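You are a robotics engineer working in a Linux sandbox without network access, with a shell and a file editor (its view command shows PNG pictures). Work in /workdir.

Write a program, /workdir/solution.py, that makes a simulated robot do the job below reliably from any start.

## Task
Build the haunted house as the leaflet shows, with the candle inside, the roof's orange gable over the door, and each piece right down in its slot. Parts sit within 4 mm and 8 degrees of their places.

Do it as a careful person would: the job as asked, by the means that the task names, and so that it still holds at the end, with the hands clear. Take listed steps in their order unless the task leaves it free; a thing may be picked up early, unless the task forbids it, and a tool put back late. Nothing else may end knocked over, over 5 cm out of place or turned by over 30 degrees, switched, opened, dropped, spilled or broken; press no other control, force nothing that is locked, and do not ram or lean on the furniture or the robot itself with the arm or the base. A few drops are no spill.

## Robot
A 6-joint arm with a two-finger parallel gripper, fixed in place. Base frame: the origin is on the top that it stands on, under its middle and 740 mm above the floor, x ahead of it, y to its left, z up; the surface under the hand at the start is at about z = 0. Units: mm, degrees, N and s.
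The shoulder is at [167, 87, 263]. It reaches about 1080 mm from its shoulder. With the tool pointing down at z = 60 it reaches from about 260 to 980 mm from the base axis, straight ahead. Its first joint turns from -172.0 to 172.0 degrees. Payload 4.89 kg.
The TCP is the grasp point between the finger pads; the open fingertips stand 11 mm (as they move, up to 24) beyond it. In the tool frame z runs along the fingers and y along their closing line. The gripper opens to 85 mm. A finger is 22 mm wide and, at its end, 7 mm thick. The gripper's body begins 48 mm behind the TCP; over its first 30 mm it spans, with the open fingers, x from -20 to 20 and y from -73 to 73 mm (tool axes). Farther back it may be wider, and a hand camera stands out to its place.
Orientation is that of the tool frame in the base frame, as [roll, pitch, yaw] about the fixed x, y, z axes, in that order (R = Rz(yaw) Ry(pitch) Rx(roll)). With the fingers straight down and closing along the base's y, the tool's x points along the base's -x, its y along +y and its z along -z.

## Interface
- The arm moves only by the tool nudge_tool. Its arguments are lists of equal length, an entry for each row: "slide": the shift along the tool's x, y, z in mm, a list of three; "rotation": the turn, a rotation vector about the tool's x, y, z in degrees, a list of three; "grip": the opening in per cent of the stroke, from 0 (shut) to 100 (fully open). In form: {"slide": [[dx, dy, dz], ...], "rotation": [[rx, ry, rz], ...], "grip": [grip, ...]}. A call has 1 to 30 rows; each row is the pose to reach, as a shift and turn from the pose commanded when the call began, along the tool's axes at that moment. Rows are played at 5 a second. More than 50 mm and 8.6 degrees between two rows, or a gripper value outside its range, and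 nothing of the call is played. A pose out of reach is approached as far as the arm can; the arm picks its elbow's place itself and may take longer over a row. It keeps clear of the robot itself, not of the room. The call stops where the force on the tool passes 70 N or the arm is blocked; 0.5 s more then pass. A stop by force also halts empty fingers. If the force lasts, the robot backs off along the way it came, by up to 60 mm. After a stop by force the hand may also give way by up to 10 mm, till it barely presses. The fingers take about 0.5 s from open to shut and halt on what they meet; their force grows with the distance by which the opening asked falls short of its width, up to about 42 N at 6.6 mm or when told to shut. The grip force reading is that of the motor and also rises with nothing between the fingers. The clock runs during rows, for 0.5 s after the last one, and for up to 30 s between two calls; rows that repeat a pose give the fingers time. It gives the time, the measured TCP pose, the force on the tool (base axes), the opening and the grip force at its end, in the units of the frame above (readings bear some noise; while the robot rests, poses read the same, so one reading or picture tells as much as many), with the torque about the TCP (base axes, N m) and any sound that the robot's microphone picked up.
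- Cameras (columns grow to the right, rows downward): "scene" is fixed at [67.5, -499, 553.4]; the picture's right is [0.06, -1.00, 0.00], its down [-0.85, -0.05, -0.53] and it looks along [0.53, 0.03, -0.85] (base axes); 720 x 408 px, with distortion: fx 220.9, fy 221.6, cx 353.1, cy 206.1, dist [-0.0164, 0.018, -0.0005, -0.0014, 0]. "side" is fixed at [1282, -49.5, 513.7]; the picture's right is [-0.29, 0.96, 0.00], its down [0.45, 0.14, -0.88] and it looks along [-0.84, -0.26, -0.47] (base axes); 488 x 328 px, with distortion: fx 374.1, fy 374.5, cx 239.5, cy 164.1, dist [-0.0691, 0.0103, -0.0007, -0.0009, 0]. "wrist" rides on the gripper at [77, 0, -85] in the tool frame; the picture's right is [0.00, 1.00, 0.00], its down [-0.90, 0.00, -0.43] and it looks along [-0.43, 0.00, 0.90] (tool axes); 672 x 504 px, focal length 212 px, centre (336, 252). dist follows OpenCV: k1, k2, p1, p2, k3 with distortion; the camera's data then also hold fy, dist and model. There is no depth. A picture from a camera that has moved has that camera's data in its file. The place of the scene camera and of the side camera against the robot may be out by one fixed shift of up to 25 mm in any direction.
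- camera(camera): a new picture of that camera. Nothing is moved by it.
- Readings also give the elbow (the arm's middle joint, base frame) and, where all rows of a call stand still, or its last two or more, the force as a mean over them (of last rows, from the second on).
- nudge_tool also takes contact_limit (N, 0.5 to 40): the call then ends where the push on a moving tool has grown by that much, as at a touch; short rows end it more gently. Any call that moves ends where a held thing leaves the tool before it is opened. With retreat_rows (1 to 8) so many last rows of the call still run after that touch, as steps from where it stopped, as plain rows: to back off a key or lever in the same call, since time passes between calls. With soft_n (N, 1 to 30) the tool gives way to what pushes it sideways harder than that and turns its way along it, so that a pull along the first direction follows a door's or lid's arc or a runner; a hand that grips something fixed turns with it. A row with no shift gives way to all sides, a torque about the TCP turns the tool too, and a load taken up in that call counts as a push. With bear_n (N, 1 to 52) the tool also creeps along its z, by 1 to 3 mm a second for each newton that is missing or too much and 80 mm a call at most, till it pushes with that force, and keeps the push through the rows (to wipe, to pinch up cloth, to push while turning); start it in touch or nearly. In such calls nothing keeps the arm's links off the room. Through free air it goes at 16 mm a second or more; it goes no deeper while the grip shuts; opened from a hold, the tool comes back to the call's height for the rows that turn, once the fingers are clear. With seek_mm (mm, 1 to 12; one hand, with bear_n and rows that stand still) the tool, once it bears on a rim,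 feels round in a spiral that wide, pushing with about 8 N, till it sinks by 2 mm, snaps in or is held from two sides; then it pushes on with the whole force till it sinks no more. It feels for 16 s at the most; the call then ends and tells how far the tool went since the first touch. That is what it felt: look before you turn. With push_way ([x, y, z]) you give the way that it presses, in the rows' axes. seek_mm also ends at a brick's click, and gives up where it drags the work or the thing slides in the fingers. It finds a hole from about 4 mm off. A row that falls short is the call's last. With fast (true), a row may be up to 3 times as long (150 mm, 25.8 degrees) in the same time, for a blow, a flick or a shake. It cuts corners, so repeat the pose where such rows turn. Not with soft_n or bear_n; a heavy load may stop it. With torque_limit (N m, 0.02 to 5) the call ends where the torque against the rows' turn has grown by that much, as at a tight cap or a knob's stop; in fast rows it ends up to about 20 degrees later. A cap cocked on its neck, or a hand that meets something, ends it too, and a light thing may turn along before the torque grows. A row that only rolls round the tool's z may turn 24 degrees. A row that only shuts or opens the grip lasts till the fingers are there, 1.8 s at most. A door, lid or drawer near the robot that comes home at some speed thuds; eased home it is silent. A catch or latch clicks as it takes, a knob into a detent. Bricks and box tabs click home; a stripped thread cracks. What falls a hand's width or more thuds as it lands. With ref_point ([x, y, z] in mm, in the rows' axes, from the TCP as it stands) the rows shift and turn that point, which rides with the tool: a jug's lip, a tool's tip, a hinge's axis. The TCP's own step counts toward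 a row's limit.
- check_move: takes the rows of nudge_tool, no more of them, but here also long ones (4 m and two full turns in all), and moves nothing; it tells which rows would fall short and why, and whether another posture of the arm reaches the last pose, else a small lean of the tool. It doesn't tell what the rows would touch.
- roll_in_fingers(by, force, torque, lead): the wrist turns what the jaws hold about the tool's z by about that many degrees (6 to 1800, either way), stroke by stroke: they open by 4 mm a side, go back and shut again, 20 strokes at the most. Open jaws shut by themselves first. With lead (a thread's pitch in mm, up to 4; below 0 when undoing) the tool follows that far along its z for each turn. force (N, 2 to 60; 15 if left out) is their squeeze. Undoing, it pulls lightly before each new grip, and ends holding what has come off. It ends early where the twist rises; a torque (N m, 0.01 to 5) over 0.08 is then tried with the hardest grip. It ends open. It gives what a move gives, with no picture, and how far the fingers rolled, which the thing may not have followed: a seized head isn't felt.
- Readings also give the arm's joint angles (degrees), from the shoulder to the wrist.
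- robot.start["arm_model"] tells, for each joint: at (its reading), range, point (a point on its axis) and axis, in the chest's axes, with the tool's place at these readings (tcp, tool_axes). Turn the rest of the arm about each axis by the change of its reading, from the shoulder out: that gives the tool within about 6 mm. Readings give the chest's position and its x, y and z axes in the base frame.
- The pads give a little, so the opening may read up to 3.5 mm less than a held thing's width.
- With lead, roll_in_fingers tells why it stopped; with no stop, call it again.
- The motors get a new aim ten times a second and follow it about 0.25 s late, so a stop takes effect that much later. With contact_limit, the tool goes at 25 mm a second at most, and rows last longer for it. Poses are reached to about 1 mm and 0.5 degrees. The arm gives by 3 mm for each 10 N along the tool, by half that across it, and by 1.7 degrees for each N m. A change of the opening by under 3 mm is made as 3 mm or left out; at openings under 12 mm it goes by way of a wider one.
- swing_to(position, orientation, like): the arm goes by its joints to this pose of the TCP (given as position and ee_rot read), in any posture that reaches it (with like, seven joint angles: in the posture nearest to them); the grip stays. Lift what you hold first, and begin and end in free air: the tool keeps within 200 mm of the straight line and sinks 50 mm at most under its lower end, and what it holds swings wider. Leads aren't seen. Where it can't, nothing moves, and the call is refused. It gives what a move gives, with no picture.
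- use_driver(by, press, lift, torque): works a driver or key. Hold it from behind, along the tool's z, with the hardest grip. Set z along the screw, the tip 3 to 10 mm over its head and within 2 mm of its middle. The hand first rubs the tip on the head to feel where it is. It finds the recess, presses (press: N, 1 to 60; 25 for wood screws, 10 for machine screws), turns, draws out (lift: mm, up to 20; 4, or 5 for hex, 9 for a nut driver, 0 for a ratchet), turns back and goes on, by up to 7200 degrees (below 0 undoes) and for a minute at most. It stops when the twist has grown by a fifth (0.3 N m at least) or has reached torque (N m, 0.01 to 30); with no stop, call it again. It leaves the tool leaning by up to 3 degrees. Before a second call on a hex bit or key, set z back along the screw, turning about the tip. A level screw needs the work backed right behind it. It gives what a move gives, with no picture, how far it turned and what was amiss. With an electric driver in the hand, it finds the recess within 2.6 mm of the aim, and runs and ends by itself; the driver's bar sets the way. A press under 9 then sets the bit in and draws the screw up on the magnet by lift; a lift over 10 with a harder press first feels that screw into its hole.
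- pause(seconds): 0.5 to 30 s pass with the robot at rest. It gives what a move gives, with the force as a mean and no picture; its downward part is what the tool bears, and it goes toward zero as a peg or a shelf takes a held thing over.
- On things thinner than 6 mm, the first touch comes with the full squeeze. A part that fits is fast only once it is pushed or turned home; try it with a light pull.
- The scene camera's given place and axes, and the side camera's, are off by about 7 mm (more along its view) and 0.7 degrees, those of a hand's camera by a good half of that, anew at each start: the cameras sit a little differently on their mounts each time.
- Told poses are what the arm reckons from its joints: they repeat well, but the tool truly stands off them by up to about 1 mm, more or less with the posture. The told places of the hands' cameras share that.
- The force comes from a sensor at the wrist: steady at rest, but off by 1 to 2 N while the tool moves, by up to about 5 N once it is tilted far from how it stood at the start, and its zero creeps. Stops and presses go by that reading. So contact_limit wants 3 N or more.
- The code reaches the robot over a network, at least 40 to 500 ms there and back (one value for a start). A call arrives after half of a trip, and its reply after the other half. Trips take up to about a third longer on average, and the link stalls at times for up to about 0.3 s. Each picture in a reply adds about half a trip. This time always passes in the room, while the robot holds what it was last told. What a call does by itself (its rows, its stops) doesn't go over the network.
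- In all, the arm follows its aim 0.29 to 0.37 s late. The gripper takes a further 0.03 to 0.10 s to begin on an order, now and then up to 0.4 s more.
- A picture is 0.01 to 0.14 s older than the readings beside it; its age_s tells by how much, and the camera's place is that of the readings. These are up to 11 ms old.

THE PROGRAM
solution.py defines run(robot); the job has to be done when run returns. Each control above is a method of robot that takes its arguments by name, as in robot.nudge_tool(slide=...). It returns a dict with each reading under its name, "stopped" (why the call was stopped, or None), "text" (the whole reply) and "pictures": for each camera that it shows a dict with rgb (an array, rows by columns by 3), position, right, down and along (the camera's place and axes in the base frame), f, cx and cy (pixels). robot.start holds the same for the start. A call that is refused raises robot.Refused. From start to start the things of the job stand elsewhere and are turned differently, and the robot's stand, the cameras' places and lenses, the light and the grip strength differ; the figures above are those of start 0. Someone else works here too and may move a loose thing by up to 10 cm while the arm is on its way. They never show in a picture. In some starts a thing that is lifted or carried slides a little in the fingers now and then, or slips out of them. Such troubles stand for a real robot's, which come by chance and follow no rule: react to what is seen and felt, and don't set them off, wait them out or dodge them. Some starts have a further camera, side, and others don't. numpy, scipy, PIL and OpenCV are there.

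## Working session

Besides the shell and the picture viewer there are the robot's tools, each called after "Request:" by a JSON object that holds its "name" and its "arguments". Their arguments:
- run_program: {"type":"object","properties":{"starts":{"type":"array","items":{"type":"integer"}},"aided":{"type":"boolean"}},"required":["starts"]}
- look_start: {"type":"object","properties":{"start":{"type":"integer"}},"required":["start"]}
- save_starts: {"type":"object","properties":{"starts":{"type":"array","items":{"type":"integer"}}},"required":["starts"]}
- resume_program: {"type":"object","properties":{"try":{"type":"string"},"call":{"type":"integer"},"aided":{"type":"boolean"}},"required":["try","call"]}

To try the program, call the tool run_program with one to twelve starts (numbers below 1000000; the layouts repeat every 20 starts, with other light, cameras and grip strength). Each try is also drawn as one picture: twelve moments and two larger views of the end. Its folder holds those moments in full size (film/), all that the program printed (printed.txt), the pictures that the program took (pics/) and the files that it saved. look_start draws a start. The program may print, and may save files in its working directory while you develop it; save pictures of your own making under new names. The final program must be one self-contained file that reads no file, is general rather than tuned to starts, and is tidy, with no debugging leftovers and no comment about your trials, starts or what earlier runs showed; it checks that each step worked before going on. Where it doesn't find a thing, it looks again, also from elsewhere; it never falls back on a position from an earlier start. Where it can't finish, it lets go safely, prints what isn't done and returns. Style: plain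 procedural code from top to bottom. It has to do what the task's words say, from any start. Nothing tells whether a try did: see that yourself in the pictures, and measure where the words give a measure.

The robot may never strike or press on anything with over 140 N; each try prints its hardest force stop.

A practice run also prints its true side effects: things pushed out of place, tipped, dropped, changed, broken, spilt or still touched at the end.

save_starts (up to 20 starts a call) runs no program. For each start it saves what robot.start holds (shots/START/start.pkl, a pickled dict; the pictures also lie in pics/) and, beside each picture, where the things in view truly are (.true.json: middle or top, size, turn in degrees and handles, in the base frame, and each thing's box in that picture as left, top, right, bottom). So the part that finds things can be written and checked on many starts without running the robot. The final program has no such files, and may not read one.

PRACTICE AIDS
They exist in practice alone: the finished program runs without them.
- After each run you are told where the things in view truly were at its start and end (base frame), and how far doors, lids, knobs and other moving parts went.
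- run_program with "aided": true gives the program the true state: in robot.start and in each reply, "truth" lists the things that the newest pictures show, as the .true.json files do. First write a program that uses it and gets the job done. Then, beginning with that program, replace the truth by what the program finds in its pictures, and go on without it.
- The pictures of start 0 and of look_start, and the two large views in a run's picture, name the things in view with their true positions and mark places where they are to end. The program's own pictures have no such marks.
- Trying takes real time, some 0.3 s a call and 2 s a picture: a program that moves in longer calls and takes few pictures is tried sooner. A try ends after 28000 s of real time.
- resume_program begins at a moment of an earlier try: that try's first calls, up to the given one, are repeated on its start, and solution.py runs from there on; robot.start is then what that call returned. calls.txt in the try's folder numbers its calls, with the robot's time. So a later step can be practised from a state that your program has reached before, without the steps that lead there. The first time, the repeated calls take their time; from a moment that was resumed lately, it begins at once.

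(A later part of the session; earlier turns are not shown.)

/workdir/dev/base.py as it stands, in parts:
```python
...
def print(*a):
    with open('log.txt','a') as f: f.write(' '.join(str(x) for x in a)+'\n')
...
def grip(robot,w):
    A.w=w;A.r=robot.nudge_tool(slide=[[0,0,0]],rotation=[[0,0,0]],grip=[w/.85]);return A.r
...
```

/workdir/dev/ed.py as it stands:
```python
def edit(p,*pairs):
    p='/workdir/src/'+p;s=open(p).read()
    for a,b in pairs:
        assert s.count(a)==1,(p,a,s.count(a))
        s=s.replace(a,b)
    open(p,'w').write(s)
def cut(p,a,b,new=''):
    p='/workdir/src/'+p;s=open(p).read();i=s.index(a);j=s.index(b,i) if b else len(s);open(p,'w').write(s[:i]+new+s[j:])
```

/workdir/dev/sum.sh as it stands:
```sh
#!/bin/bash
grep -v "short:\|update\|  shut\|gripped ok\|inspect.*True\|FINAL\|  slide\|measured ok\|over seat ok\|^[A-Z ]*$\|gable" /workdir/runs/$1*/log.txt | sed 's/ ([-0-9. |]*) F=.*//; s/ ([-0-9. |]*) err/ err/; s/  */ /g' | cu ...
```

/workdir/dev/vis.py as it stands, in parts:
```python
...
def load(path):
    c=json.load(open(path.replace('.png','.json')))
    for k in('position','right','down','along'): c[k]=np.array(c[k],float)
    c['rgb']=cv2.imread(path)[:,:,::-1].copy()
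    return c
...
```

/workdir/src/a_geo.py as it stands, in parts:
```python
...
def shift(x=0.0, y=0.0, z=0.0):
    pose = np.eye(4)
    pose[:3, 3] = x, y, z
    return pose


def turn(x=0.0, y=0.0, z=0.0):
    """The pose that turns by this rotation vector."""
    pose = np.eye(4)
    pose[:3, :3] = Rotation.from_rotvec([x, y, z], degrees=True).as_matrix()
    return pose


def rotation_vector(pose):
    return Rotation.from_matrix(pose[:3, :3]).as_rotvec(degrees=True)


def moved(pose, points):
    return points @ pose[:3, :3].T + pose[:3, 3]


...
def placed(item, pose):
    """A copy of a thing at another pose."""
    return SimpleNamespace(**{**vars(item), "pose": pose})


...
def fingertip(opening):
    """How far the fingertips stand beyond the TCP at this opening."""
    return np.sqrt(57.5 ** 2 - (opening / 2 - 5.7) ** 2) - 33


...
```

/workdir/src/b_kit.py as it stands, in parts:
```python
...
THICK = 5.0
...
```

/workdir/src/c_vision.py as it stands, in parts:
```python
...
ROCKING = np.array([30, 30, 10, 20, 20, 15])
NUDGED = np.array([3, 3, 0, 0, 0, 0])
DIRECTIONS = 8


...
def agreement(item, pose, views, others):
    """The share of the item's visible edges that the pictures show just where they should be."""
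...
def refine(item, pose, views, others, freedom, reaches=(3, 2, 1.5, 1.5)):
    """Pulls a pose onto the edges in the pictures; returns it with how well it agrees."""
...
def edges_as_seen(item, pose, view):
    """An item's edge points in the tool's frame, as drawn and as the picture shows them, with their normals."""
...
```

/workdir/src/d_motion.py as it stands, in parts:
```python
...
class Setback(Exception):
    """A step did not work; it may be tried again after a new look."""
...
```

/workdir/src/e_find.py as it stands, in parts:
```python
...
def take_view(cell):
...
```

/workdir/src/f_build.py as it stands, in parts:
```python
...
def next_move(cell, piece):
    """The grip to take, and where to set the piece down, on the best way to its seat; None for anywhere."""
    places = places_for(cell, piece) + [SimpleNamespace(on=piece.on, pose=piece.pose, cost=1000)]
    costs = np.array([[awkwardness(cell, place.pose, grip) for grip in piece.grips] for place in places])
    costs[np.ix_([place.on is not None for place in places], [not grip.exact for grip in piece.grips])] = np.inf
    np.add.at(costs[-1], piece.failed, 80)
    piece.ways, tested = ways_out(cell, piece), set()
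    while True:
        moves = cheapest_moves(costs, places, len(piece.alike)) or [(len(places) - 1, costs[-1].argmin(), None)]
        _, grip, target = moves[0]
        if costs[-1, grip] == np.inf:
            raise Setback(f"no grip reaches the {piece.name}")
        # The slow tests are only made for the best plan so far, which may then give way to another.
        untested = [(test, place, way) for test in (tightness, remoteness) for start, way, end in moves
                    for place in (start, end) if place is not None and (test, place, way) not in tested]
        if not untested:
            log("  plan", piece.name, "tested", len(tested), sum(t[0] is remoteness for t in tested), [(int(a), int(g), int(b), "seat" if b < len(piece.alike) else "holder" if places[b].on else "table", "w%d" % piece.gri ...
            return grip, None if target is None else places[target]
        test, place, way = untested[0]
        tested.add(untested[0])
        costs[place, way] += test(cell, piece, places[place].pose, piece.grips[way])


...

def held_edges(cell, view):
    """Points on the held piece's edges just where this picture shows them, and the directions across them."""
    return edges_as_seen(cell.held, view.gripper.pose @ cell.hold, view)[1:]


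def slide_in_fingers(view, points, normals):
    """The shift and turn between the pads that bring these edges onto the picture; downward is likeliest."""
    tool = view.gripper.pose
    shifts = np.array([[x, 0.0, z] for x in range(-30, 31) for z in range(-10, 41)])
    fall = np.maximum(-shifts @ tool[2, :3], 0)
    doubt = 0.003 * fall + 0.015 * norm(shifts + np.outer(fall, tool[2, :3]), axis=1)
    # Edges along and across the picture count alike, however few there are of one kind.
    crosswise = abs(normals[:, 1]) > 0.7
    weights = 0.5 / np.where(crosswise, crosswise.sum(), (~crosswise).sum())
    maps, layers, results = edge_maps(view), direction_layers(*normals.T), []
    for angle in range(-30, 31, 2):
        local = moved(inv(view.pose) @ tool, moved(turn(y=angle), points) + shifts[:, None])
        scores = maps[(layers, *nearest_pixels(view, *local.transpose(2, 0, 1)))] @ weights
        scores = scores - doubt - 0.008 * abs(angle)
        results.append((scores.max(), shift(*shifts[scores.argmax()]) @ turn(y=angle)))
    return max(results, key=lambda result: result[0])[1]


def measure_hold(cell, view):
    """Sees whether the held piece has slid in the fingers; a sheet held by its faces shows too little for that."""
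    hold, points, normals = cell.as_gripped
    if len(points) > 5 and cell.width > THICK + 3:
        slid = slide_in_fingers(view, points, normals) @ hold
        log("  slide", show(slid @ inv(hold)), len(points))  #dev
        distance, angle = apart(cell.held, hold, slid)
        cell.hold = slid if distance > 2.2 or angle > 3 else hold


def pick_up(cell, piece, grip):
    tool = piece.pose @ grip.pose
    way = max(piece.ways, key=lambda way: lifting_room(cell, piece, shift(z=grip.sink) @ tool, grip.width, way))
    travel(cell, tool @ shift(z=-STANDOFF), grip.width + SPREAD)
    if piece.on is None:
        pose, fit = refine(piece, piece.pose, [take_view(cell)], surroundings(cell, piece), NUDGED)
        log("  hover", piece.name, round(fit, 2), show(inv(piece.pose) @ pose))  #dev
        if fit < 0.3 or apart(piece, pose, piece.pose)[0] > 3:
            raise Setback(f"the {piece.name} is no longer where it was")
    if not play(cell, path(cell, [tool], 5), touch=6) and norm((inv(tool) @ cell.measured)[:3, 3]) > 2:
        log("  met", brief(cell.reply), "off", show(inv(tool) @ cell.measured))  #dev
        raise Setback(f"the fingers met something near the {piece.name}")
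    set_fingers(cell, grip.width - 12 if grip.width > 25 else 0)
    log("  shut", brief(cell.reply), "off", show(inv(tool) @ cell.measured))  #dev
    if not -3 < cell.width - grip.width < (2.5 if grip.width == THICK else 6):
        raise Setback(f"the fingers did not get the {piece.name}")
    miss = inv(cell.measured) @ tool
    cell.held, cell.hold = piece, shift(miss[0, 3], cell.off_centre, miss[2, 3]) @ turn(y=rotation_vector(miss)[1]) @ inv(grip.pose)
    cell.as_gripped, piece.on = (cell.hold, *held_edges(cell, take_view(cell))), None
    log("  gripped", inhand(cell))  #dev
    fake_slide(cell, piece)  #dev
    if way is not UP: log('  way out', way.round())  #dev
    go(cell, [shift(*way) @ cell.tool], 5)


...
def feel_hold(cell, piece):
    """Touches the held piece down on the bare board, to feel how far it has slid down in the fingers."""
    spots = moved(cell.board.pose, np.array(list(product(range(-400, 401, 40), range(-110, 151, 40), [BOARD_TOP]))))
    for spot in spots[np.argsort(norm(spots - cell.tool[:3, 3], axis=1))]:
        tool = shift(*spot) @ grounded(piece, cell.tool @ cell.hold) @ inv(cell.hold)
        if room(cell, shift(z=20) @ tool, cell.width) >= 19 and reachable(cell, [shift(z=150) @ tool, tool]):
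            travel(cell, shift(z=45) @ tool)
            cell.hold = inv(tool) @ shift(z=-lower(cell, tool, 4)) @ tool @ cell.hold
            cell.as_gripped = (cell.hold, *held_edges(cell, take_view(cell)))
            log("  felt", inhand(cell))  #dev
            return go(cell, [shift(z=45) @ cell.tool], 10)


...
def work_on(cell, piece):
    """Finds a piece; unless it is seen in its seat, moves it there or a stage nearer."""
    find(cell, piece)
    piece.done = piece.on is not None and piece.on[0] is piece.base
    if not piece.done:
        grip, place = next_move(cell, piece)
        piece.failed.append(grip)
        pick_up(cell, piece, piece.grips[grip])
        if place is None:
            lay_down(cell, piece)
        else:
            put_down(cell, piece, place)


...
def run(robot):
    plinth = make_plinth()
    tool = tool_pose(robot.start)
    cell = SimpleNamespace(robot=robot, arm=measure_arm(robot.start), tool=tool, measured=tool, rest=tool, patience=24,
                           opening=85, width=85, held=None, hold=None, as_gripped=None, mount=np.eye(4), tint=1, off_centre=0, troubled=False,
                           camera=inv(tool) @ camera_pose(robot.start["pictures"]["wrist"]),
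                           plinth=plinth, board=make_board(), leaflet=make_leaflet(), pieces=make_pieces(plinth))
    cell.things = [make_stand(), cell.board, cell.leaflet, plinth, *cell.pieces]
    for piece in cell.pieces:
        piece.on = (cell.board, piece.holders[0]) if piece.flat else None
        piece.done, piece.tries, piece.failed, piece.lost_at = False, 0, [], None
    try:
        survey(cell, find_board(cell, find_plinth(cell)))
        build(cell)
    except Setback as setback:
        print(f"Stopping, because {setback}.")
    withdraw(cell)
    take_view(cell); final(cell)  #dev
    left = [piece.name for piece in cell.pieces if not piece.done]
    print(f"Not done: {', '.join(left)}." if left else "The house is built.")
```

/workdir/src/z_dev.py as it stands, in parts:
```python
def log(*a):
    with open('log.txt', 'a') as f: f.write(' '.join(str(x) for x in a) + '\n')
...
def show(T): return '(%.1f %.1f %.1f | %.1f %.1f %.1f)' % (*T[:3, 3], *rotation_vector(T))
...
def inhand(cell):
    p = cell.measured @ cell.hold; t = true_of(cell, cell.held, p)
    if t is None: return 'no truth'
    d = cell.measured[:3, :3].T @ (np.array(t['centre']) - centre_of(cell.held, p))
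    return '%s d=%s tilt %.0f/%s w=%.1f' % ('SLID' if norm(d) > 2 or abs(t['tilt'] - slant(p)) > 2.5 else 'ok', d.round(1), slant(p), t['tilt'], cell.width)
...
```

```bash
cd /workdir; export OMP_NUM_THREADS=1 OPENBLAS_NUM_THREADS=1; python - <<'E'
import pickle,collections,numpy as np
rows=pickle.load(open('/workdir/dev/holds.pkl','rb'));D=collections.defaultdict(list)
for r in rows:
    if r['first']: D[r['name'].split()[-1]].append(round(float(r['f0']),2))
for k,v in D.items(): print(k,sorted(v))
E
grep -h "hover" runs/02[5-9]*/log.txt runs/03*/log.txt | awk '{print $2,$3,$4}' | sed 's/(.*//' | sort | awk '{a[$1]=a[$1]" "$(NF)} END{for(k in a)print k,a[k]}'; grep -n -A14 "^ROOF" runs/031_start142/log.txt | cut -c1-170 | head -70
```

```text
candle [0.41, 0.42, 0.48, 0.49, 0.5, 0.5, 0.5, 0.5, 0.51, 0.51, 0.53, 0.53, 0.54, 0.55, 0.56, 0.56, 0.56, 0.56, 0.58, 0.58, 0.58, 0.59, 0.6, 0.6, 0.61, 0.62, 0.64, 0.64, 0.66, 0.66, 0.68, 0.7]
roof [0.23, 0.48, 0.5, 0.56, 0.58, 0.58, 0.59, 0.6, 0.6, 0.61, 0.61, 0.61, 0.62, 0.64, 0.64, 0.64, 0.64, 0.66, 0.66, 0.66, 0.66, 0.67, 0.67, 0.68, 0.7, 0.7, 0.7, 0.7, 0.77]
chimney [0.39, 0.45, 0.48, 0.49, 0.51, 0.52, 0.52, 0.58, 0.58, 0.59, 0.59, 0.59, 0.6, 0.61, 0.62, 0.62, 0.63, 0.63, 0.63, 0.63, 0.63, 0.64, 0.64, 0.65, 0.65, 0.66, 0.67, 0.67, 0.69, 0.7, 0.73, 0.73, 0.76]
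ghost [0.27, 0.38, 0.4, 0.47, 0.49, 0.5, 0.54, 0.55, 0.55, 0.56, 0.57, 0.57, 0.57, 0.58, 0.58, 0.58, 0.59, 0.6, 0.61, 0.61, 0.62, 0.62, 0.62, 0.63, 0.63, 0.63, 0.64, 0.64, 0.65, 0.65, 0.66, 0.66, 0.66, 0.67, 0.67, 0.68, 0.68, 0.68, 0.72, 0.72, 0.77, 0.82, 0.83, 0.84]
fence [0.29, 0.35, 0.41, 0.42, 0.42, 0.42, 0.42, 0.43, 0.43, 0.43, 0.43, 0.44, 0.46, 0.46, 0.46, 0.47, 0.47, 0.48, 0.48, 0.48, 0.48, 0.48, 0.49, 0.5, 0.5, 0.5, 0.51, 0.51, 0.51, 0.51, 0.51, 0.51, 0.52, 0.53, 0.54, 0.54, 0.55, 0.55, 0.56, 0.56, 0.56, 0.56, 0.58, 0.58, 0.58, 0.59, 0.59, 0.59, 0.61, 0.61, 0.61, 0.62, 0.62, 0.64, 0.64, 0.65, 0.66, 0.66, 0.67, 0.68, 0.68, 0.72, 0.72, 0.73, 0.75, 0.78, 0.79]
wall [0.28, 0.35, 0.43, 0.46, 0.54, 0.57, 0.59, 0.63, 0.63, 0.65, 0.68, 0.68, 0.68, 0.69, 0.71, 0.71, 0.72, 0.72, 0.74, 0.74, 0.75, 0.75, 0.75, 0.84]
bat [0.32, 0.32, 0.33, 0.36, 0.38, 0.4, 0.58, 0.64]
trunk [0.45, 0.47, 0.53, 0.56]
crown [0.56, 0.62, 0.71]
gravestone [0.59, 0.7]
crown  0.65 0.65 0.65 0.66 0.66 0.68 0.68 0.69 0.69 0.69 0.71
window  0.49 0.58 0.7 0.72 0.76 0.77
left  0.45 0.74 0.79 0.87 0.72 0.73 0.74 0.77 0.78 0.83 0.84
bat  0.11 0.15 0.45 0.46 0.49 0.5 0.52 0.52 0.59 0.64
ghost  0.54 0.55 0.61 0.61 0.62 0.63 0.66 0.67 0.68 0.68 0.68 0.7 0.7 0.71 0.72 0.72 0.74 0.74 0.75 0.75 0.75 0.76 0.76 0.76 0.78 0.78 0.82 0.82 0.82 0.83 0.83 0.84
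chimney  0.58 0.58 0.61 0.61 0.61 0.62 0.64 0.65 0.65 0.66 0.69 0.7 0.71 0.71 0.71 0.72 0.72 0.73 0.74 0.75 0.75 0.75 0.75 0.75 0.75 0.76 0.76 0.76 0.77 0.78 0.79 0.79 0.8
right  0.6 0.71 0.75 0.75 0.78 0.78 0.79 0.8 0.8 0.83 0.88 0.74 0.75 0.76 0.76 0.8 0.8 0.81 0.81 0.81 0.82 0.82 0.84 0.85 0.87 0.91 0.91 0.95
trunk  0.56 0.58 0.61 0.63
gravestone  0.82 0.84
candle  0.07 0.66 0.66 0.69 0.69 0.69 0.71 0.72 0.74 0.74 0.75 0.76 0.76 0.77 0.77 0.78 0.79 0.8 0.8 0.81 0.81 0.81 0.81 0.82 0.82 0.83 0.84 0.84 0.85
roof  0.18 0.6 0.61 0.64 0.66 0.67 0.68 0.68 0.68 0.71 0.71 0.71 0.72 0.72 0.74 0.74 0.76 0.76 0.76 0.77 0.77 0.77 0.79 0.79 0.79 0.8 0.8 0.81 0.81 0.81 0.81 0.81 0.82 0.82 0.84 0.84 0.86
door  0.61 0.64 0.77 0.81
77:ROOF
78-  confirm roof fit 0.73 paint 0.81 loose (0.2 0.3 -0.2 | -0.1 -0.3 0.0) err [-0.6 -0.1 -0.1] yaw 0.1 tilt 0/0
79-     short: [ 339. -120.  214.] row 1, 2, 3 (row 1: the arm would meet the robot's body; short by 12.0 mm and 6.0 degrees; no clear posture reaches the last pose from 
80-     short: [ 320. -151.  214.] row 1, 2 (row 1: the arm would meet the robot's body; short by 27.0 mm and 4.0 degrees; no clear posture reaches the last pose from her
81-   gable -1.0 80.11063 41.034996 17.583658
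82-  plan roof tested 4 2 [(41, 7, 0, 'seat', 'w18', 'lean 0 0', 'room 8.0 8.0')]
83-  hover roof 0.72 (-0.3 -0.9 -0.0 | 0.0 -0.0 -0.0)
84-  shut F=[0.6, 0.4, -0.1] w=18.0 g=26 off (0.2 -0.1 0.4 | 0.1 0.2 -0.2)
85-  gripped SLID d=[58.3 -1.   0.2] tilt 0/0 w=18.0
86-  over seat SLID d=[58.1 -0.4  0.4] tilt 0/0 w=18.0
87-  slide (-0.0 0.0 0.0 | 0.0 -2.0 -0.0) 102
88-  measured SLID d=[58.1 -0.4  0.4] tilt 0/0 w=18.0
89-   update plinth 0.31 (-0.4 0.0 0.0 | 0.0 0.0 0.1) err [-0.5 -0.4  0. ] yaw 0.0 tilt 0/0
90-SETBACK the plinth is not where it was
91-  over seat SLID d=[57.4 -0.1  0.9] tilt 0/0 w=18.0
--
100:ROOF
101-  confirm roof fit 0.79 paint 0.81 loose (1.5 -58.6 0.0 | 0.1 -0.8 0.5) err [ 0.1 -0.5 -0.2] yaw 0.3 tilt 1/0
102-  confirm roof fit 0.66 paint 0.75 loose (-0.6 0.0 -0.4 | -0.1 0.7 0.3) err [ 0.2 -0.4 -0.6] yaw 0.6 tilt 0/0
103-     short: [208. 272. 208.] row 5, 6, 7 (row 5: the arm would meet the robot's body; short by 15.0 mm and 19.0 degrees; another posture of the arm reaches the last p
104-     short: [225. 177. 208.] row 3, 4, 5 (row 3: the arm would meet the robot's body; short by 5.0 mm and 5.0 degrees; no clear posture reaches the last pose from her
105-   gable -1.0 87.920654 56.06188 31.122337
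106-  plan roof tested 4 2 [(41, 9, 0, 'seat', 'w18', 'lean 10 10', 'room 7.6 7.6')]
107-  hover roof 0.81 (-0.2 -0.3 -0.0 | -0.0 0.0 0.0)
108-  shut F=[0.6, 1.6, 0.1] w=18.0 g=26 off (-0.5 0.2 -0.9 | 0.1 0.0 0.1)
109-  gripped ok d=[ 0.3  0.5 -0.5] tilt 0/0 w=18.0
110-  over seat ok d=[ 0.1  0.6 -0.4] tilt 0/1 w=18.0
111-  slide (0.0 0.0 0.0 | 0.0 -0.0 -0.0) 194
112-  measured ok d=[ 0.1  0.6 -0.4] tilt 0/1 w=18.0
113-   update plinth 0.88 (-0.2 -0.2 0.0 | 0.0 0.0 0.0) err [-0.8 -0.3  0. ] yaw 0.0 tilt 0/0
114-  gap -0.2 (0.1 0.3 0.2 | -0.2 0.1 -0.1) F=[0.7, 0.3, 0.0] w=18.0 g=26 STOP
115:ROOF
116-  confirm roof fit 0.65 paint 0.83 plinth (-0.2 0.3 -0.5 | -0.3 -0.1 -0.1) err [-0.3 -0.9 -0.4] yaw -0.1 tilt 0/0
117-   gable -1.0 127.85758 55.581856 22.557642
118-BAT
119-     short: [271. -68. 163.] row 1, 2, 3, 4 (row 1: the arm would meet the robot's body; short by 3.0 mm and 3.0 degrees; no clear posture reaches the last pose from 
120-  confirm bat fit 0.62 paint 0.51 board (0.5 -0.5 -0.3 | -0.8 -0.6 0.2) err [-0.2 -0.1  0.2] yaw 0.1 tilt 1/0
121-     short: [317. -56. 110.] row 5, 6 (row 5: the arm would meet the robot's body; short by 58.0 mm and 0.0 degrees; another posture of the arm reaches the last pose)
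122-     short: [317. -56. 110.] row 11, 12 (row 11: the arm would meet the robot's body; short by 58.0 mm and 0.0 degrees; another posture of the arm reaches the last po
123-     short: [317. -56. 110.] row 10, 11 (row 10: the arm would meet the robot's body; short by 58.0 mm and 0.0 degrees; another posture of the arm reaches the last po
124-     short: [317. -56. 110.] row 11, 12 (row 11: the arm would meet the robot's body; short by 58.0 mm and 0.0 degrees; another posture of the arm reaches the last po
125-  plan bat tested 10 4 [(20, 2, 0, 'seat', 'w5', 'lean 10 10', 'room 6.3 6.2')]
126-  shut F=[0.6, 0.7, 0.8] w=4.8 g=24 off (0.3 -0.1 -0.3 | -0.3 0.1 -0.1)
127-  gripped ok d=[-0.2  0.3  0.5] tilt 0/0 w=4.8
128-  over seat ok d=[-0.4  0.4  0.3] tilt 0/0 w=4.8
129-  measured ok d=[-0.4  0.4  0.3] tilt 0/0 w=4.8
```

```bash
cd /workdir; cp -r src dev/src_v7; python - <<'E'
exec(open('dev/ed.py').read())
edit('f_build.py',
("""    np.add.at(costs[-1], piece.failed, 80)
""","""    bites = np.array([[*(grip.pose @ shift(z=fingertip(grip.width)))[:3, 3], grip.width] for grip in piece.grips])
    for tried in piece.tried:
        costs[-1] += 30 * (norm(bites - bites[tried], axis=1) < 12)
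        costs[-1, tried] += 50
"""),
("        piece.failed.append(grip)\n","        piece.tried.append(grip)\n"),
("piece.done, piece.tries, piece.failed, piece.lost_at","piece.done, piece.tries, piece.tried, piece.lost_at"),
("""            cell.as_gripped = (cell.hold, *held_edges(cell, take_view(cell)))
            log("  felt", inhand(cell))  #dev
""","""            take_view(cell); log("  felt", inhand(cell))  #dev
"""),
("""    cell.held, cell.hold = piece, shift(miss[0, 3], cell.off_centre, miss[2, 3]) @ turn(y=rotation_vector(miss)[1]) @ inv(grip.pose)
    cell.as_gripped, piece.on = (cell.hold, *held_edges(cell, take_view(cell))), None
    log("  gripped", inhand(cell))  #dev
""","""    hold = shift(miss[0, 3], cell.off_centre, miss[2, 3]) @ turn(y=rotation_vector(miss)[1]) @ inv(grip.pose)
    view = from_the_tool(take_view(cell))
    seen, fit = refine(piece, hold, [view], [], BETWEEN_PADS, (2, 1.5, 1.5))
    if not piece.flat and fit < 0.3:
        raise Setback(f"the {piece.name} is not in the fingers as it should be")
    cell.held, cell.hold, piece.on = piece, hold, None
    cell.as_gripped = (hold, seen, *edges_as_seen(piece, hold, view)[1:])
    log("  gripped", inhand(cell), "fit %.2f" % fit)  #dev
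"""),
("        measure_hold(cell, view)\n","        measure_hold(cell, from_the_tool(view))\n"),
("""    tool = view.gripper.pose
    shifts = np.array([[x, 0.0, z] for x in range(-30, 31) for z in range(-10, 41)])
    fall = np.maximum(-shifts @ tool[2, :3], 0)
    doubt = 0.003 * fall + 0.015 * norm(shifts + np.outer(fall, tool[2, :3]), axis=1)
""","""    shifts = np.array([[x, 0.0, z] for x in range(-30, 31) for z in range(-10, 41)])
    fall = np.maximum(shifts @ down, 0)
    doubt = 0.003 * fall + 0.015 * norm(shifts - np.outer(fall, down), axis=1)
"""),
("def slide_in_fingers(view, points, normals):","def slide_in_fingers(view, points, normals, down):"),
("moved(inv(view.pose) @ tool, moved(turn(y=angle), points)","moved(inv(view.pose), moved(turn(y=angle), points)"),
)
cut('f_build.py','def held_edges','def slide_in_fingers','''def from_the_tool(view):
    """The same view in the tool's frame."""
    return SimpleNamespace(**{**vars(view), "pose": inv(view.gripper.pose) @ view.pose,
                              "gripper": placed(view.gripper, np.eye(4))})


''')
cut('f_build.py','    hold, points, normals = cell.as_gripped','def pick_up','''    hold, seen, points, normals = cell.as_gripped
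    if len(points) > 5 and cell.width > THICK + 3:
        slid = slide_in_fingers(view, points, normals, -cell.tool[2, :3]) @ seen
        slid, fit = refine(cell.held, slid, [view], [], BETWEEN_PADS, (2, 1.5, 1.5))
        log("  slide", show(slid @ inv(seen)), len(points), "%.2f %.2f" % (fit, agreement(cell.held, cell.hold @ inv(hold) @ seen, [view], [])))  #dev
        if fit > agreement(cell.held, cell.hold @ inv(hold) @ seen, [view], []) + 0.14:
            cell.hold = slid @ inv(seen) @ hold


''')
edit('c_vision.py',("NUDGED = np.array([3, 3, 0, 0, 0, 0])\n","NUDGED = np.array([3, 3, 0, 0, 0, 0])\nBETWEEN_PADS = np.array([30, 0, 30, 0, 20, 0])\n"))
E
python build.py dev
```

```text
1663 lines
```

Request:
{"name": "run_program", "arguments": {"starts": [152,142,184,187,191,198], "aided": true}}

```text
start 152: the program ran to its end; ended at 997 s after 645 calls; force stops 0; side effects: none; picture: runs/032_start152/film.png
truly, at the start (base frame, mm): house plinth middle [455.0, 25.0, 15.0], turned -135.0 degrees; door wall middle [703.0, 82.0, 80.0], turned -135.0 degrees; window wall middle [805.0, 184.0, 80.0], turned -135.0 degrees; side wall middle [643.0, 142.0, 45.0], turned -135.0 degrees; side wall middle [745.0, 245.0, 45.0], turned -135.0 degrees; flameless candle middle [439.0, 222.0, 30.0], turned 178.0 degrees; house roof middle [343.0, -224.0, 52.0], turned -45.0 degrees; chimney middle [632.0, 312.0, 29.0], turned 107.0 degrees; wooden bat middle [282.0, -91.0, 33.0], turned -135.0 degrees; tree trunk middle [282.0, -332.0, 55.0], turned -135.0 degrees; tree crown middle [218.0, -268.0, 68.0], turned -135.0 degrees; picket fence middle [569.0, 181.0, 33.0], turned -135.0 degrees; picket fence middle [636.0, 248.0, 33.0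], turned -135.0 degrees; gravestone middle [699.0, 312.0, 33.0], turned -135.0 degrees; wooden ghost middle [215.0, -158.0, 40.0], turned -135.0 degrees; house board middle [470.0, 11.0, 9.0], turned -135.0 degrees
truly, at the end (base frame, mm): house plinth middle [456.0, 25.0, 15.0], turned -135.0 degrees; door wall middle [474.0, 63.0, 86.0], turned -135.0 degrees; window wall middle [528.0, 9.0, 86.0], turned -135.0 degrees; side wall middle [471.0, 5.0, 63.0], turned 135.0 degrees; side wall middle [532.0, 66.0, 63.0], turned 135.0 degrees; flameless candle middle [501.0, 36.0, 38.0], turned -151.0 degrees; house roof middle [502.0, 35.0, 130.0], turned -135.0 degrees; chimney middle [527.0, 10.0, 189.0], turned 45.0 degrees; wooden bat middle [474.0, 63.0, 191.0], turned -135.0 degrees; tree trunk middle [424.0, -55.0, 61.0], turned -135.0 degrees; tree crown middle [424.0, -55.0, 86.0], turned 135.0 degrees; picket fence middle [402.0, 68.0, 39.0], turned 45.0 degrees; picket fence middle [470.0, 135.0, 39.0], turned -135.0 degrees; gravestone middle [338.0, 1.0, 39.0], turned -135.0 degrees; wooden ghost middle [389.0, 7.0, 46.0], turned -135.0 degrees; house board middle [469.0, 11.0, 9.0], turned -135.0 degrees
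Setback: the candle is no longer where it was.
The house is built.

start 142: the program ran to its end; ended at 1452 s after 887 calls; force stops 1, the hardest at 70 N; side effects: none; picture: runs/032_start142/film.png
truly, at the start (base frame, mm): house plinth middle [491.0, 61.0, 15.0], turned -135.0 degrees; door wall middle [738.0, 117.0, 80.0], turned -135.0 degrees; window wall middle [841.0, 220.0, 80.0], turned -135.0 degrees; side wall middle [678.0, 177.0, 45.0], turned -135.0 degrees; side wall middle [781.0, 280.0, 45.0], turned -135.0 degrees; flameless candle middle [536.0, 298.0, 32.0], turned -101.0 degrees; house roof middle [399.0, -180.0, 52.0], turned -135.0 degrees; chimney middle [748.0, 467.0, 11.0], turned -36.0 degrees; wooden bat middle [317.0, -56.0, 33.0], turned -135.0 degrees; tree trunk middle [317.0, -296.0, 55.0], turned -135.0 degrees; tree crown middle [254.0, -233.0, 68.0], turned -135.0 degrees; picket fence middle [604.0, 216.0, 33.0], turned -135.0 degrees; picket fence middle [671.0, 284.0, 33.0], turned -135.0 degrees; gravestone middle [735.0, 347.0, 33.0], turned -135.0 degrees; wooden ghost middle [250.0, -123.0, 40.0], turned -135.0 degrees; house board middle [505.0, 47.0, 9.0], turned -135.0 degrees
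truly, at the end (base frame, mm): house plinth middle [490.0, 61.0, 15.0], turned -135.0 degrees; door wall middle [510.0, 98.0, 86.0], turned -135.0 degrees; window wall middle [563.0, 44.0, 86.0], turned -135.0 degrees; side wall middle [506.0, 41.0, 63.0], turned 135.0 degrees; side wall middle [567.0, 102.0, 63.0], turned 135.0 degrees; flameless candle middle [537.0, 72.0, 38.0], turned -138.0 degrees; house roof middle [536.0, 72.0, 130.0], turned -135.0 degrees; chimney middle [561.0, 46.0, 189.0], turned -134.0 degrees; wooden bat middle [507.0, 100.0, 191.0], turned -135.0 degrees; tree trunk middle [459.0, -20.0, 61.0], turned 45.0 degrees; tree crown middle [459.0, -20.0, 86.0], turned 135.0 degrees; picket fence middle [437.0, 103.0, 39.0], turned 45.0 degrees; picket fence middle [505.0, 171.0, 39.0], turned -135.0 degrees; gravestone middle [373.0, 37.0, 39.0], turned -135.0 degrees; wooden ghost middle [424.0, 43.0, 46.0], turned -135.0 degrees; house board middle [505.0, 47.0, 9.0], turned -135.0 degrees
Setback: the roof slipped out of the fingers.
Setback: the chimney slipped out of the fingers.
Setback: the trunk slipped out of the fingers.
Setback: the fingers did not get the trunk.
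Setback: the fingers did not get the trunk.
The house is built.

start 184: the program ran to its end; ended at 986 s after 583 calls; force stops 0; side effects: none; picture: runs/032_start184/film.png
truly, at the start (base frame, mm): house plinth middle [440.0, -304.0, 15.0], turned 180.0 degrees; door wall middle [655.0, -439.0, 80.0], turned 180.0 degrees; window wall middle [800.0, -439.0, 80.0], turned 180.0 degrees; side wall middle [655.0, -354.0, 45.0], turned 180.0 degrees; side wall middle [800.0, -354.0, 45.0], turned 180.0 degrees; flameless candle middle [636.0, -167.0, 32.0], turned -161.0 degrees; house roof middle [205.0, -409.0, 52.0], turned 180.0 degrees; chimney middle [728.0, -148.0, 12.0], turned 106.0 degrees; wooden bat middle [235.0, -264.0, 33.0], turned 180.0 degrees; tree trunk middle [65.0, -434.0, 55.0], turned 180.0 degrees; tree crown middle [65.0, -344.0, 68.0], turned -180.0 degrees; picket fence middle [630.0, -274.0, 33.0], turned 180.0 degrees; picket fence middle [725.0, -274.0, 33.0], turned 180.0 degrees; gravestone middle [815.0, -274.0, 33.0], turned 180.0 degrees; wooden ghost middle [140.0, -264.0, 40.0], turned 180.0 degrees; house board middle [440.0, -324.0, 9.0], turned 180.0 degrees
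truly, at the end (base frame, mm): house plinth middle [440.0, -304.0, 15.0], turned -180.0 degrees; door wall middle [480.0, -291.0, 86.0], turned -180.0 degrees; window wall middle [480.0, -367.0, 86.0], turned -180.0 degrees; side wall middle [437.0, -330.0, 63.0], turned 90.0 degrees; side wall middle [523.0, -329.0, 63.0], turned 90.0 degrees; flameless candle middle [480.0, -330.0, 38.0], turned 132.0 degrees; house roof middle [480.0, -329.0, 130.0], turned -180.0 degrees; chimney middle [480.0, -365.0, 189.0], turned -179.0 degrees; wooden bat middle [480.0, -289.0, 191.0], turned -180.0 degrees; tree trunk middle [361.0, -339.0, 61.0], turned -180.0 degrees; tree crown middle [360.0, -339.0, 86.0], turned 90.0 degrees; picket fence middle [432.0, -236.0, 39.0], turned 0.0 degrees; picket fence middle [528.0, -236.0, 39.0], turned 180.0 degrees; gravestone middle [340.0, -238.0, 39.0], turned -180.0 degrees; wooden ghost middle [380.0, -270.0, 46.0], turned -180.0 degrees; house board middle [440.0, -324.0, 9.0], turned -180.0 degrees
The house is built.

start 187: the program ran to its end; ended at 1089 s after 728 calls; force stops 0; side effects: none; picture: runs/032_start187/film.png
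truly, at the start (base frame, mm): house plinth middle [490.0, -254.0, 15.0], turned 180.0 degrees; door wall middle [705.0, -389.0, 80.0], turned 180.0 degrees; window wall middle [850.0, -389.0, 80.0], turned -180.0 degrees; side wall middle [705.0, -304.0, 45.0], turned 180.0 degrees; side wall middle [850.0, -304.0, 45.0], turned 180.0 degrees; flameless candle middle [595.0, -134.0, 32.0], turned -94.0 degrees; house roof middle [255.0, -359.0, 52.0], turned 180.0 degrees; chimney middle [822.0, -53.0, 23.0], turned 87.0 degrees; wooden bat middle [285.0, -214.0, 33.0], turned 180.0 degrees; tree trunk middle [115.0, -384.0, 55.0], turned 180.0 degrees; tree crown middle [115.0, -294.0, 68.0], turned -180.0 degrees; picket fence middle [680.0, -224.0, 33.0], turned 180.0 degrees; picket fence middle [775.0, -224.0, 33.0], turned 180.0 degrees; gravestone middle [865.0, -224.0, 33.0], turned 180.0 degrees; wooden ghost middle [190.0, -214.0, 40.0], turned 180.0 degrees; haunted house leaflet middle [490.0, -544.0, 133.0], turned 180.0 degrees
truly, at the end (base frame, mm): house plinth middle [490.0, -253.0, 15.0], turned 180.0 degrees; door wall middle [530.0, -240.0, 86.0], turned 180.0 degrees; window wall middle [530.0, -316.0, 86.0], turned 180.0 degrees; side wall middle [487.0, -278.0, 63.0], turned 90.0 degrees; side wall middle [573.0, -278.0, 63.0], turned 90.0 degrees; flameless candle middle [530.0, -278.0, 38.0], turned -122.0 degrees; house roof middle [530.0, -279.0, 130.0], turned 180.0 degrees; chimney middle [530.0, -315.0, 189.0], turned 0.0 degrees; wooden bat middle [531.0, -239.0, 191.0], turned 180.0 degrees; tree trunk middle [412.0, -288.0, 61.0], turned 180.0 degrees; tree crown middle [412.0, -287.0, 86.0], turned 90.0 degrees; picket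 fence middle [483.0, -185.0, 39.0], turned 0.0 degrees; picket fence middle [579.0, -185.0, 39.0], turned 179.0 degrees; gravestone middle [391.0, -187.0, 39.0], turned -180.0 degrees; wooden ghost middle [430.0, -219.0, 46.0], turned -180.0 degrees; house board middle [490.0, -274.0, 9.0], turned 180.0 degrees
Setback: the chimney slipped out of the fingers.
Setback: the crown slipped out of the fingers.
The house is built.

start 191: the program ran to its end; ended at 897 s after 581 calls; force stops 0; side effects: none; picture: runs/032_start191/film.png
truly, at the start (base frame, mm): house plinth middle [440.0, -304.0, 15.0], turned -180.0 degrees; door wall middle [655.0, -439.0, 80.0], turned -180.0 degrees; window wall middle [800.0, -439.0, 80.0], turned -180.0 degrees; side wall middle [655.0, -354.0, 45.0], turned -180.0 degrees; side wall middle [800.0, -354.0, 45.0], turned -180.0 degrees; flameless candle middle [550.0, -178.0, 32.0], turned -44.0 degrees; house roof middle [185.0, -396.0, 52.0], turned -94.0 degrees; chimney middle [881.0, -187.0, 23.0], turned 77.0 degrees; wooden bat middle [235.0, -264.0, 33.0], turned -180.0 degrees; tree trunk middle [65.0, -434.0, 55.0], turned -180.0 degrees; tree crown middle [65.0, -344.0, 68.0], turned -180.0 degrees; picket fence middle [630.0, -274.0, 33.0], turned -180.0 degrees; picket fence middle [725.0, -274.0, 33.0], turned -180.0 degrees; gravestone middle [815.0, -274.0, 33.0], turned -180.0 degrees; wooden ghost middle [140.0, -264.0, 40.0], turned -180.0 degrees; haunted house leaflet middle [440.0, -594.0, 133.0], turned -180.0 degrees
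truly, at the end (base frame, mm): house plinth middle [440.0, -304.0, 15.0], turned -180.0 degrees; door wall middle [479.0, -291.0, 86.0], turned 180.0 degrees; window wall middle [480.0, -367.0, 86.0], turned 180.0 degrees; side wall middle [436.0, -329.0, 63.0], turned 90.0 degrees; side wall middle [522.0, -329.0, 63.0], turned 90.0 degrees; flameless candle middle [479.0, -330.0, 38.0], turned -104.0 degrees; house roof middle [479.0, -329.0, 130.0], turned -180.0 degrees; chimney middle [479.0, -365.0, 189.0], turned 0.0 degrees; wooden bat middle [479.0, -289.0, 191.0], turned 180.0 degrees; tree trunk middle [361.0, -339.0, 61.0], turned -180.0 degrees; tree crown middle [360.0, -339.0, 86.0], turned 90.0 degrees; picket fence middle [432.0, -236.0, 39.0], turned 0.0 degrees; picket fence middle [528.0, -236.0, 39.0], turned 180.0 degrees; gravestone middle [339.0, -238.0, 39.0], turned -180.0 degrees; wooden ghost middle [380.0, -270.0, 46.0], turned -180.0 degrees; house board middle [440.0, -324.0, 9.0], turned 180.0 degrees
The house is built.

start 198: the program ran to its end; ended at 970 s after 643 calls; force stops 0; side effects: none; picture: runs/032_start198/film.png
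truly, at the start (base frame, mm): house plinth middle [490.0, -254.0, 15.0], turned 180.0 degrees; door wall middle [705.0, -389.0, 80.0], turned 180.0 degrees; window wall middle [850.0, -389.0, 80.0], turned -180.0 degrees; side wall middle [705.0, -304.0, 45.0], turned 180.0 degrees; side wall middle [850.0, -304.0, 45.0], turned 180.0 degrees; flameless candle middle [610.0, -101.0, 30.0], turned 111.0 degrees; house roof middle [255.0, -359.0, 52.0], turned 180.0 degrees; chimney middle [952.0, -226.0, 23.0], turned -83.0 degrees; wooden bat middle [285.0, -214.0, 33.0], turned 180.0 degrees; tree trunk middle [115.0, -384.0, 55.0], turned 180.0 degrees; tree crown middle [115.0, -294.0, 68.0], turned -180.0 degrees; picket fence middle [680.0, -224.0, 33.0], turned 180.0 degrees; picket fence middle [775.0, -224.0, 33.0], turned 180.0 degrees; gravestone middle [865.0, -224.0, 33.0], turned 180.0 degrees; wooden ghost middle [190.0, -214.0, 40.0], turned 180.0 degrees; house board middle [490.0, -274.0, 9.0], turned 180.0 degrees
truly, at the end (base frame, mm): house plinth middle [490.0, -254.0, 15.0], turned 180.0 degrees; door wall middle [531.0, -242.0, 86.0], turned 180.0 degrees; window wall middle [531.0, -318.0, 86.0], turned 180.0 degrees; side wall middle [488.0, -280.0, 63.0], turned 90.0 degrees; side wall middle [574.0, -280.0, 63.0], turned 90.0 degrees; flameless candle middle [530.0, -279.0, 38.0], turned 144.0 degrees; house roof middle [531.0, -279.0, 130.0], turned 180.0 degrees; chimney middle [1007.0, -291.0, 11.0], turned -109.0 degrees; wooden bat middle [530.0, -240.0, 191.0], turned -180.0 degrees; tree trunk middle [411.0, -290.0, 61.0], turned 180.0 degrees; tree crown middle [411.0, -290.0, 86.0], turned 90.0 degrees; picket fence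 middle [483.0, -186.0, 39.0], turned 0.0 degrees; picket fence middle [579.0, -187.0, 39.0], turned 180.0 degrees; gravestone middle [391.0, -188.0, 39.0], turned 180.0 degrees; wooden ghost middle [431.0, -220.0, 46.0], turned -180.0 degrees; house board middle [490.0, -274.0, 9.0], turned -180.0 degrees
Setback: the chimney is no longer where it was.
Setback: no grip reaches the chimney.
The house is built.
```

```bash
cd /workdir; grep -n -A12 "^CHIMNEY" runs/032_start198/log.txt | cut -c1-260 | head -70; echo; dev/sum.sh 032_start142 170 | tail -n +28 | head -90
```

```text
98:CHIMNEY
99-     short: [ 928. -268.  152.] row 4 (row 4: joint 3 at its end (1 is at the shoulder); short by 14.0 mm and 1.0 degrees; another posture of the arm reaches the last pose)
100-  confirm chimney fit 0.76 paint 0.67 loose (0.6 -0.2 0.3 | -0.6 -0.2 -0.0) err [ 0.1  0.6 -0.2] yaw -179.9 tilt 1/0
101-     short: [ 952. -226.  106.] row 2, 3 (row 2: joint 3 at its end (1 is at the shoulder); short by 16.0 mm and 5.0 degrees; another posture of the arm reaches the last pose)
102-     short: [ 952. -226.  106.] row 9, 10 (row 9: joint 3 at its end (1 is at the shoulder); short by 21.0 mm and 4.0 degrees; another posture of the arm reaches the last pose)
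103-     short: [ 952. -226.  106.] row 4, 5 (row 4: joint 3 at its end (1 is at the shoulder); short by 15.0 mm and 14.0 degrees; another posture of the arm reaches the last pose)
104-     short: [ 952. -226.  106.] row 9, 10 (row 9: joint 3 at its end (1 is at the shoulder); short by 21.0 mm and 0.0 degrees; another posture of the arm reaches the last pose)
105-     short: [ 952. -226.  106.] row 3, 4 (row 3: joint 3 at its end (1 is at the shoulder); short by 18.0 mm and 11.0 degrees; another posture of the arm reaches the last pose)
106-     short: [ 952. -226.  106.] row 11, 12 (row 11: joint 3 at its end (1 is at the shoulder); short by 21.0 mm and 8.0 degrees; another posture of the arm reaches the last pose)
107-     short: [ 952. -226.  106.] row 7, 8 (row 7: joint 3 at its end (1 is at the shoulder); short by 16.0 mm and 30.0 degrees; another posture of the arm reaches the last pose)
108-     short: [ 952. -226.  106.] row 9, 10 (row 9: joint 3 at its end (1 is at the shoulder); short by 21.0 mm and 4.0 degrees; another posture of the arm reaches the last pose)
109-     short: [ 951. -226.  123.] row 2, 3 (row 2: joint 3 at its end (1 is at the shoulder); short by 16.0 mm and 5.0 degrees; another posture of the arm reaches the last pose)
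110-     short: [ 951. -226.  123.] row 9, 10 (row 9: joint 3 at its end (1 is at the shoulder); short by 21.0 mm and 4.0 degrees; another posture of the arm reaches the last pose)
--
119:CHIMNEY
120-  confirm chimney fit 0.75 paint 0.45 loose (-84.0 -40.8 -0.1 | 18.7 84.1 -21.5) err [ 0.2 -0.7  0.4] yaw 164.1 tilt 85/85
121-  confirm chimney fit 0.75 paint 0.43 loose (-0.2 -0.3 0.1 | -0.3 -0.3 -0.4) err [ 0.4 -0.7  0.7] yaw 161.1 tilt 85/85
122-SETBACK no grip reaches the chimney
123-SKIP chimney
124-   update plinth 0.9 (-0.1 -0.0 0.0 | 0.0 0.0 0.0) err [ 0.3 -0.3  0. ] yaw -0.0 tilt 0/0
125-  inspect roof 0.80 share 1.34 True err [0.3 0.6 0.1] yaw -0.0 tilt 0/0
126-  inspect bat 0.53 share 1.23 True err [0.3 0.6 0.4] yaw -0.0 tilt 0/0
127-TRUNK
128-  confirm trunk fit 0.63 paint 0.86 board (0.0 0.5 0.2 | 0.2 -0.0 -0.3) err [ 0.5 -0.8  0.5] yaw -0.3 tilt 0/0
129-  plan trunk tested 4 2 [(20, 0, 0, 'seat', 'w5', 'lean 0 0', 'room 8.0 8.0')]
130-  shut F=[0.5, 2.0, 1.4] w=4.8 g=27 off (-0.0 -0.0 -0.1 | 0.0 -0.0 -0.0)
131-  gripped ok d=[ 0.5 -0.2  0.3] tilt 0/0 w=4.8 fit 0.75

 plan roof tested 4 2 [(41, 7, 0, 'seat', 'w18', 'lean 0 0', 'room 8.0 8.0')]
 hover roof 0.72 (-0.1 -0.6 -0.0 | -0.0 0.0 -0.0)
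 stopped F=[1.1, 1.5, -1.0] w=0.0 g=21 STOP stopped in row 4: the held thing left the tool; the commanded pose is now the measured one
SETBACK the roof slipped out of the fingers
 search roof 54 [ 399. -180. 0.] [0.72, 0.72, 0.72, 0.72]
 confirm roof fit 0.72 paint 0.84 loose err [ 0.3 -0.3 -0.3] yaw -0.2 tilt 0/0
 plan roof tested 4 2 [(41, 53, 0, 'seat', 'w18', 'lean 0 0', 'room 8.0 8.0')]
 hover roof 0.73 (-0.3 -0.4 -0.0 | -0.0 0.0 0.0)
-0.0  confirm roof fit 0.63 paint 0.85 plinth err [ 0.5 -1. -0.1] yaw -0.1 tilt 0/0
 confirm bat fit 0.63 paint 0.49 board err [ 0. -0.1 0.7] yaw -0.0 tilt 1/0
 plan bat tested 10 4 [(20, 2, 0, 'seat', 'w5', 'lean 10 10', 'room 6.3 6.2')]
 over seat SLID d=[-2.2 -0.3 9.8] tilt 0/0 w=4.8
 measured SLID d=[-2.2 -0.3 9.8] tilt 0/0 w=4.8
8.9 9.1 9.2  felt ok d=[0.3 0.5 0.6] tilt 0/0 w=4.8
-0.1  confirm bat fit 0.48 paint 0.57 roof err [-1.4 -1. 1.2] yaw 1.3 tilt 3/0
 confirm chimney fit 0.60 paint 0.63 loose err [-0.7 -1.3 0.2] yaw 0.8 tilt 86/85
 plan chimney tested 26 4 [(38, 87, 21, 'table', 'w24', 'lean 4 5', 'room 8.0 8.0'), (21, 95, 0, 'seat', 'w24', 'lean 26 60', 'room 5.1 8.0')]
 hover chimney 0.54 (0.1 -0.0 -0.0 | 0.0 -0.0 0.0)
 stopped F=[1.4, 1.0, -0.4] w=0.0 g=21 STOP stopped in row 7: the held thing left the tool; the commanded pose is now the measured one
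SETBACK the chimney slipped out of the fingers
 search chimney 81 [554. 357. 0.] [0.64, 0.64, 0.64, 0.64]
 confirm chimney fit 0.69 paint 0.31 loose err [-0.5 -1. -0.1] yaw -16.1 tilt 85/85
 plan chimney tested 36 4 [(38, 84, 20, 'table', 'w24', 'lean 6 5', 'room 4.4 8.0'), (20, 92, 0, 'seat', 'w24', 'lean 26 60', 'room 5.1 8.0')]
 hover chimney 0.56 (0.0 -0.0 -0.0 | 0.0 0.0 0.0)
-0.1  confirm chimney fit 0.60 paint 0.29 loose err [-0.7 -0.1 -0.7] yaw -5.6 tilt 84/85
 plan chimney tested 11 2 [(38, 92, 0, 'seat', 'w24', 'lean 24 60', 'room 4.7 8.0')]
 hover chimney 0.7 (0.1 -0.0 -1.0 | -0.0 -0.0 0.0)
9.5 -0.4  confirm chimney fit 0.60 paint 0.65 roof err [-0.9 -0.4 -0.5] yaw -0.7 tilt 1/0
 confirm trunk fit 0.53 paint 0.73 board err [-0.1 -0.5 0. ] yaw -0.2 tilt 0/0
 plan trunk tested 4 2 [(20, 1, 0, 'seat', 'w5', 'lean 0 0', 'room 8.0 8.0')]
 stopped F=[0.2, 0.4, -1.0] w=0.0 g=19 STOP stopped in row 6: the held thing left the tool; the commanded pose is now the measured one
SETBACK the trunk slipped out of the fingers
 search trunk 102 [ 388. -159. 0.] [0.65, 0.65, 0.65, 0.65]
 confirm trunk fit 0.65 paint 0.85 loose err [-0.7 -0.4 -1.5] yaw 0.3 tilt 90/90
 plan trunk tested 103 2 [(20, 924, 1, 'seat', 'w67', 'lean 45 45', 'room 2.5 4.6')]
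 hover trunk 0.56 (0.0 -0.0 -0.2 | -0.0 0.0 0.0)
SETBACK the fingers did not get the trunk
 confirm trunk fit 0.62 paint 0.85 loose err [-0.2 -0.2 -2.1] yaw -179.8 tilt 90/90
 plan trunk tested 134 2 [(20, 937, 0, 'seat', 'w67', 'lean 45 45', 'room 1.4 4.6')]
 hover trunk 0.6 (0.0 0.0 -1.0 | 0.0 -0.0 0.0)
SETBACK the fingers did not get the trunk
 confirm trunk fit 0.62 paint 0.85 loose err [-0.3 -0.7 -2. ] yaw 179.7 tilt 90/90
 plan trunk tested 489 4 [(20, 655, 9, 'table', 'w21', 'lean 1 0', 'room 2.3 4.0'), (9, 961, 0, 'seat', 'w67', 'lean 45 45', 'room 4.0 7.7')]
 hover trunk 0.68 (-0.2 -0.0 -0.1 | 0.0 -0.0 -0.0)
 stopped F=[0.5, -0.1, -0.4] w=21.9 g=25 STOP stopped in row 1: the force on the tool passed its limit at 70 N (the readings are from after the stop); the commanded pose 
 gripped SLID d=[ 0.1 0.8 -2. ] tilt 90/90 w=21.9 fit 0.46
 over seat SLID d=[ 0.4 0.1 -2.5] tilt 90/89 w=21.9
 measured SLID d=[ 0.4 0.1 -2.5] tilt 90/89 w=21.9
-1.9  confirm trunk fit 0.63 paint 0.85 loose err [-0.8 -0.5 -0.7] yaw 179.6 tilt 90/90
 plan trunk tested 58 2 [(20, 893, 0, 'seat', 'w21', 'lean 57 33', 'room 3.4 3.4')]
 hover trunk 0.56 (-0.5 -0.0 -1.0 | 0.0 -0.0 0.0)
 over seat SLID d=[-1. 0.7 -1.7] tilt 0/1 w=21.9
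 measured SLID d=[-1. 0.7 -1.7] tilt 0/1 w=21.9
-2.1  confirm trunk fit 0.53 paint 0.59 plinth err [-0.7 -0.7 0. ] yaw 180.0 tilt 0/0
 confirm crown fit 0.68 paint 0.81 board err [-0.5 0.3 -0.5] yaw 0.2 tilt 0/0
 plan crown tested 4 2 [(24, 0, 0, 'seat', 'w5', 'lean 0 0', 'room 8.0 8.0')]
0.0  confirm crown fit 0.57 paint 0.65 plinth err [-0.4 -0.3 -0.2] yaw 0.2 tilt 1/1
 confirm gravestone fit 0.85 paint 0.70 board err [-0.7 -0.1 0.2] yaw -1.1 tilt 1/0
 plan gravestone tested 4 2 [(20, 0, 0, 'seat', 'w5', 'lean 0 0', 'room 8.0 6.2')]
0.1  confirm gravestone fit 0.86 paint 0.52 plinth err [ 0.1 -0. 0.2] yaw -0.2 tilt 1/0
 confirm ghost fit 0.71 paint 0.61 board err [-0.1 -0.1 -0.1] yaw -0.9 tilt 0/0
 plan ghost tested 201 6 [(22, 219, 4, 'holder', 'w41', 'lean 15 15', 'room 8.0 8.0'), (4, 0, 0, 'seat', 'w5', 'lean 0 0', 'room 8.0 3.5')]
-0.1  confirm ghost fit 0.72 paint 0.84 board err [-0. -0.8 -0.1] yaw 0.9 tilt 0/0
 plan ghost tested 55 2 [(22, 0, 0, 'seat', 'w5', 'lean 0 0', 'room 8.0 3.5')]
3.8 3.4  confirm ghost fit 0.64 paint 0.52 plinth err [-0.7 -0.3 0.6] yaw 1.3 tilt 1/0
 confirm right fence fit 0.57 paint 0.39 board err [-0.2 -1. -1.9] yaw -0.3 tilt 0/0
 plan right fence tested 45 2 [(20, 214, 1, 'seat', 'w60', 'lean 15 15', 'room 7.1 5.5')]
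-0.1  confirm right fence fit 0.61 paint 0.43 plinth err [-0.9 -0.5 0.1] yaw 0.3 tilt 1/0
 confirm left fence fit 0.60 paint 0.37 board err [-0.1 -0.8 -1.9] yaw -0.2 tilt 0/0
 plan left fence tested 26 2 [(22, 215, 0, 'seat', 'w60', 'lean 15 15', 'room 8.0 5.5')]
0.1  confirm left fence fit 0.62 paint 0.50 plinth err [-0.3 0.1 0.1] yaw -0.8 tilt 1/0
```

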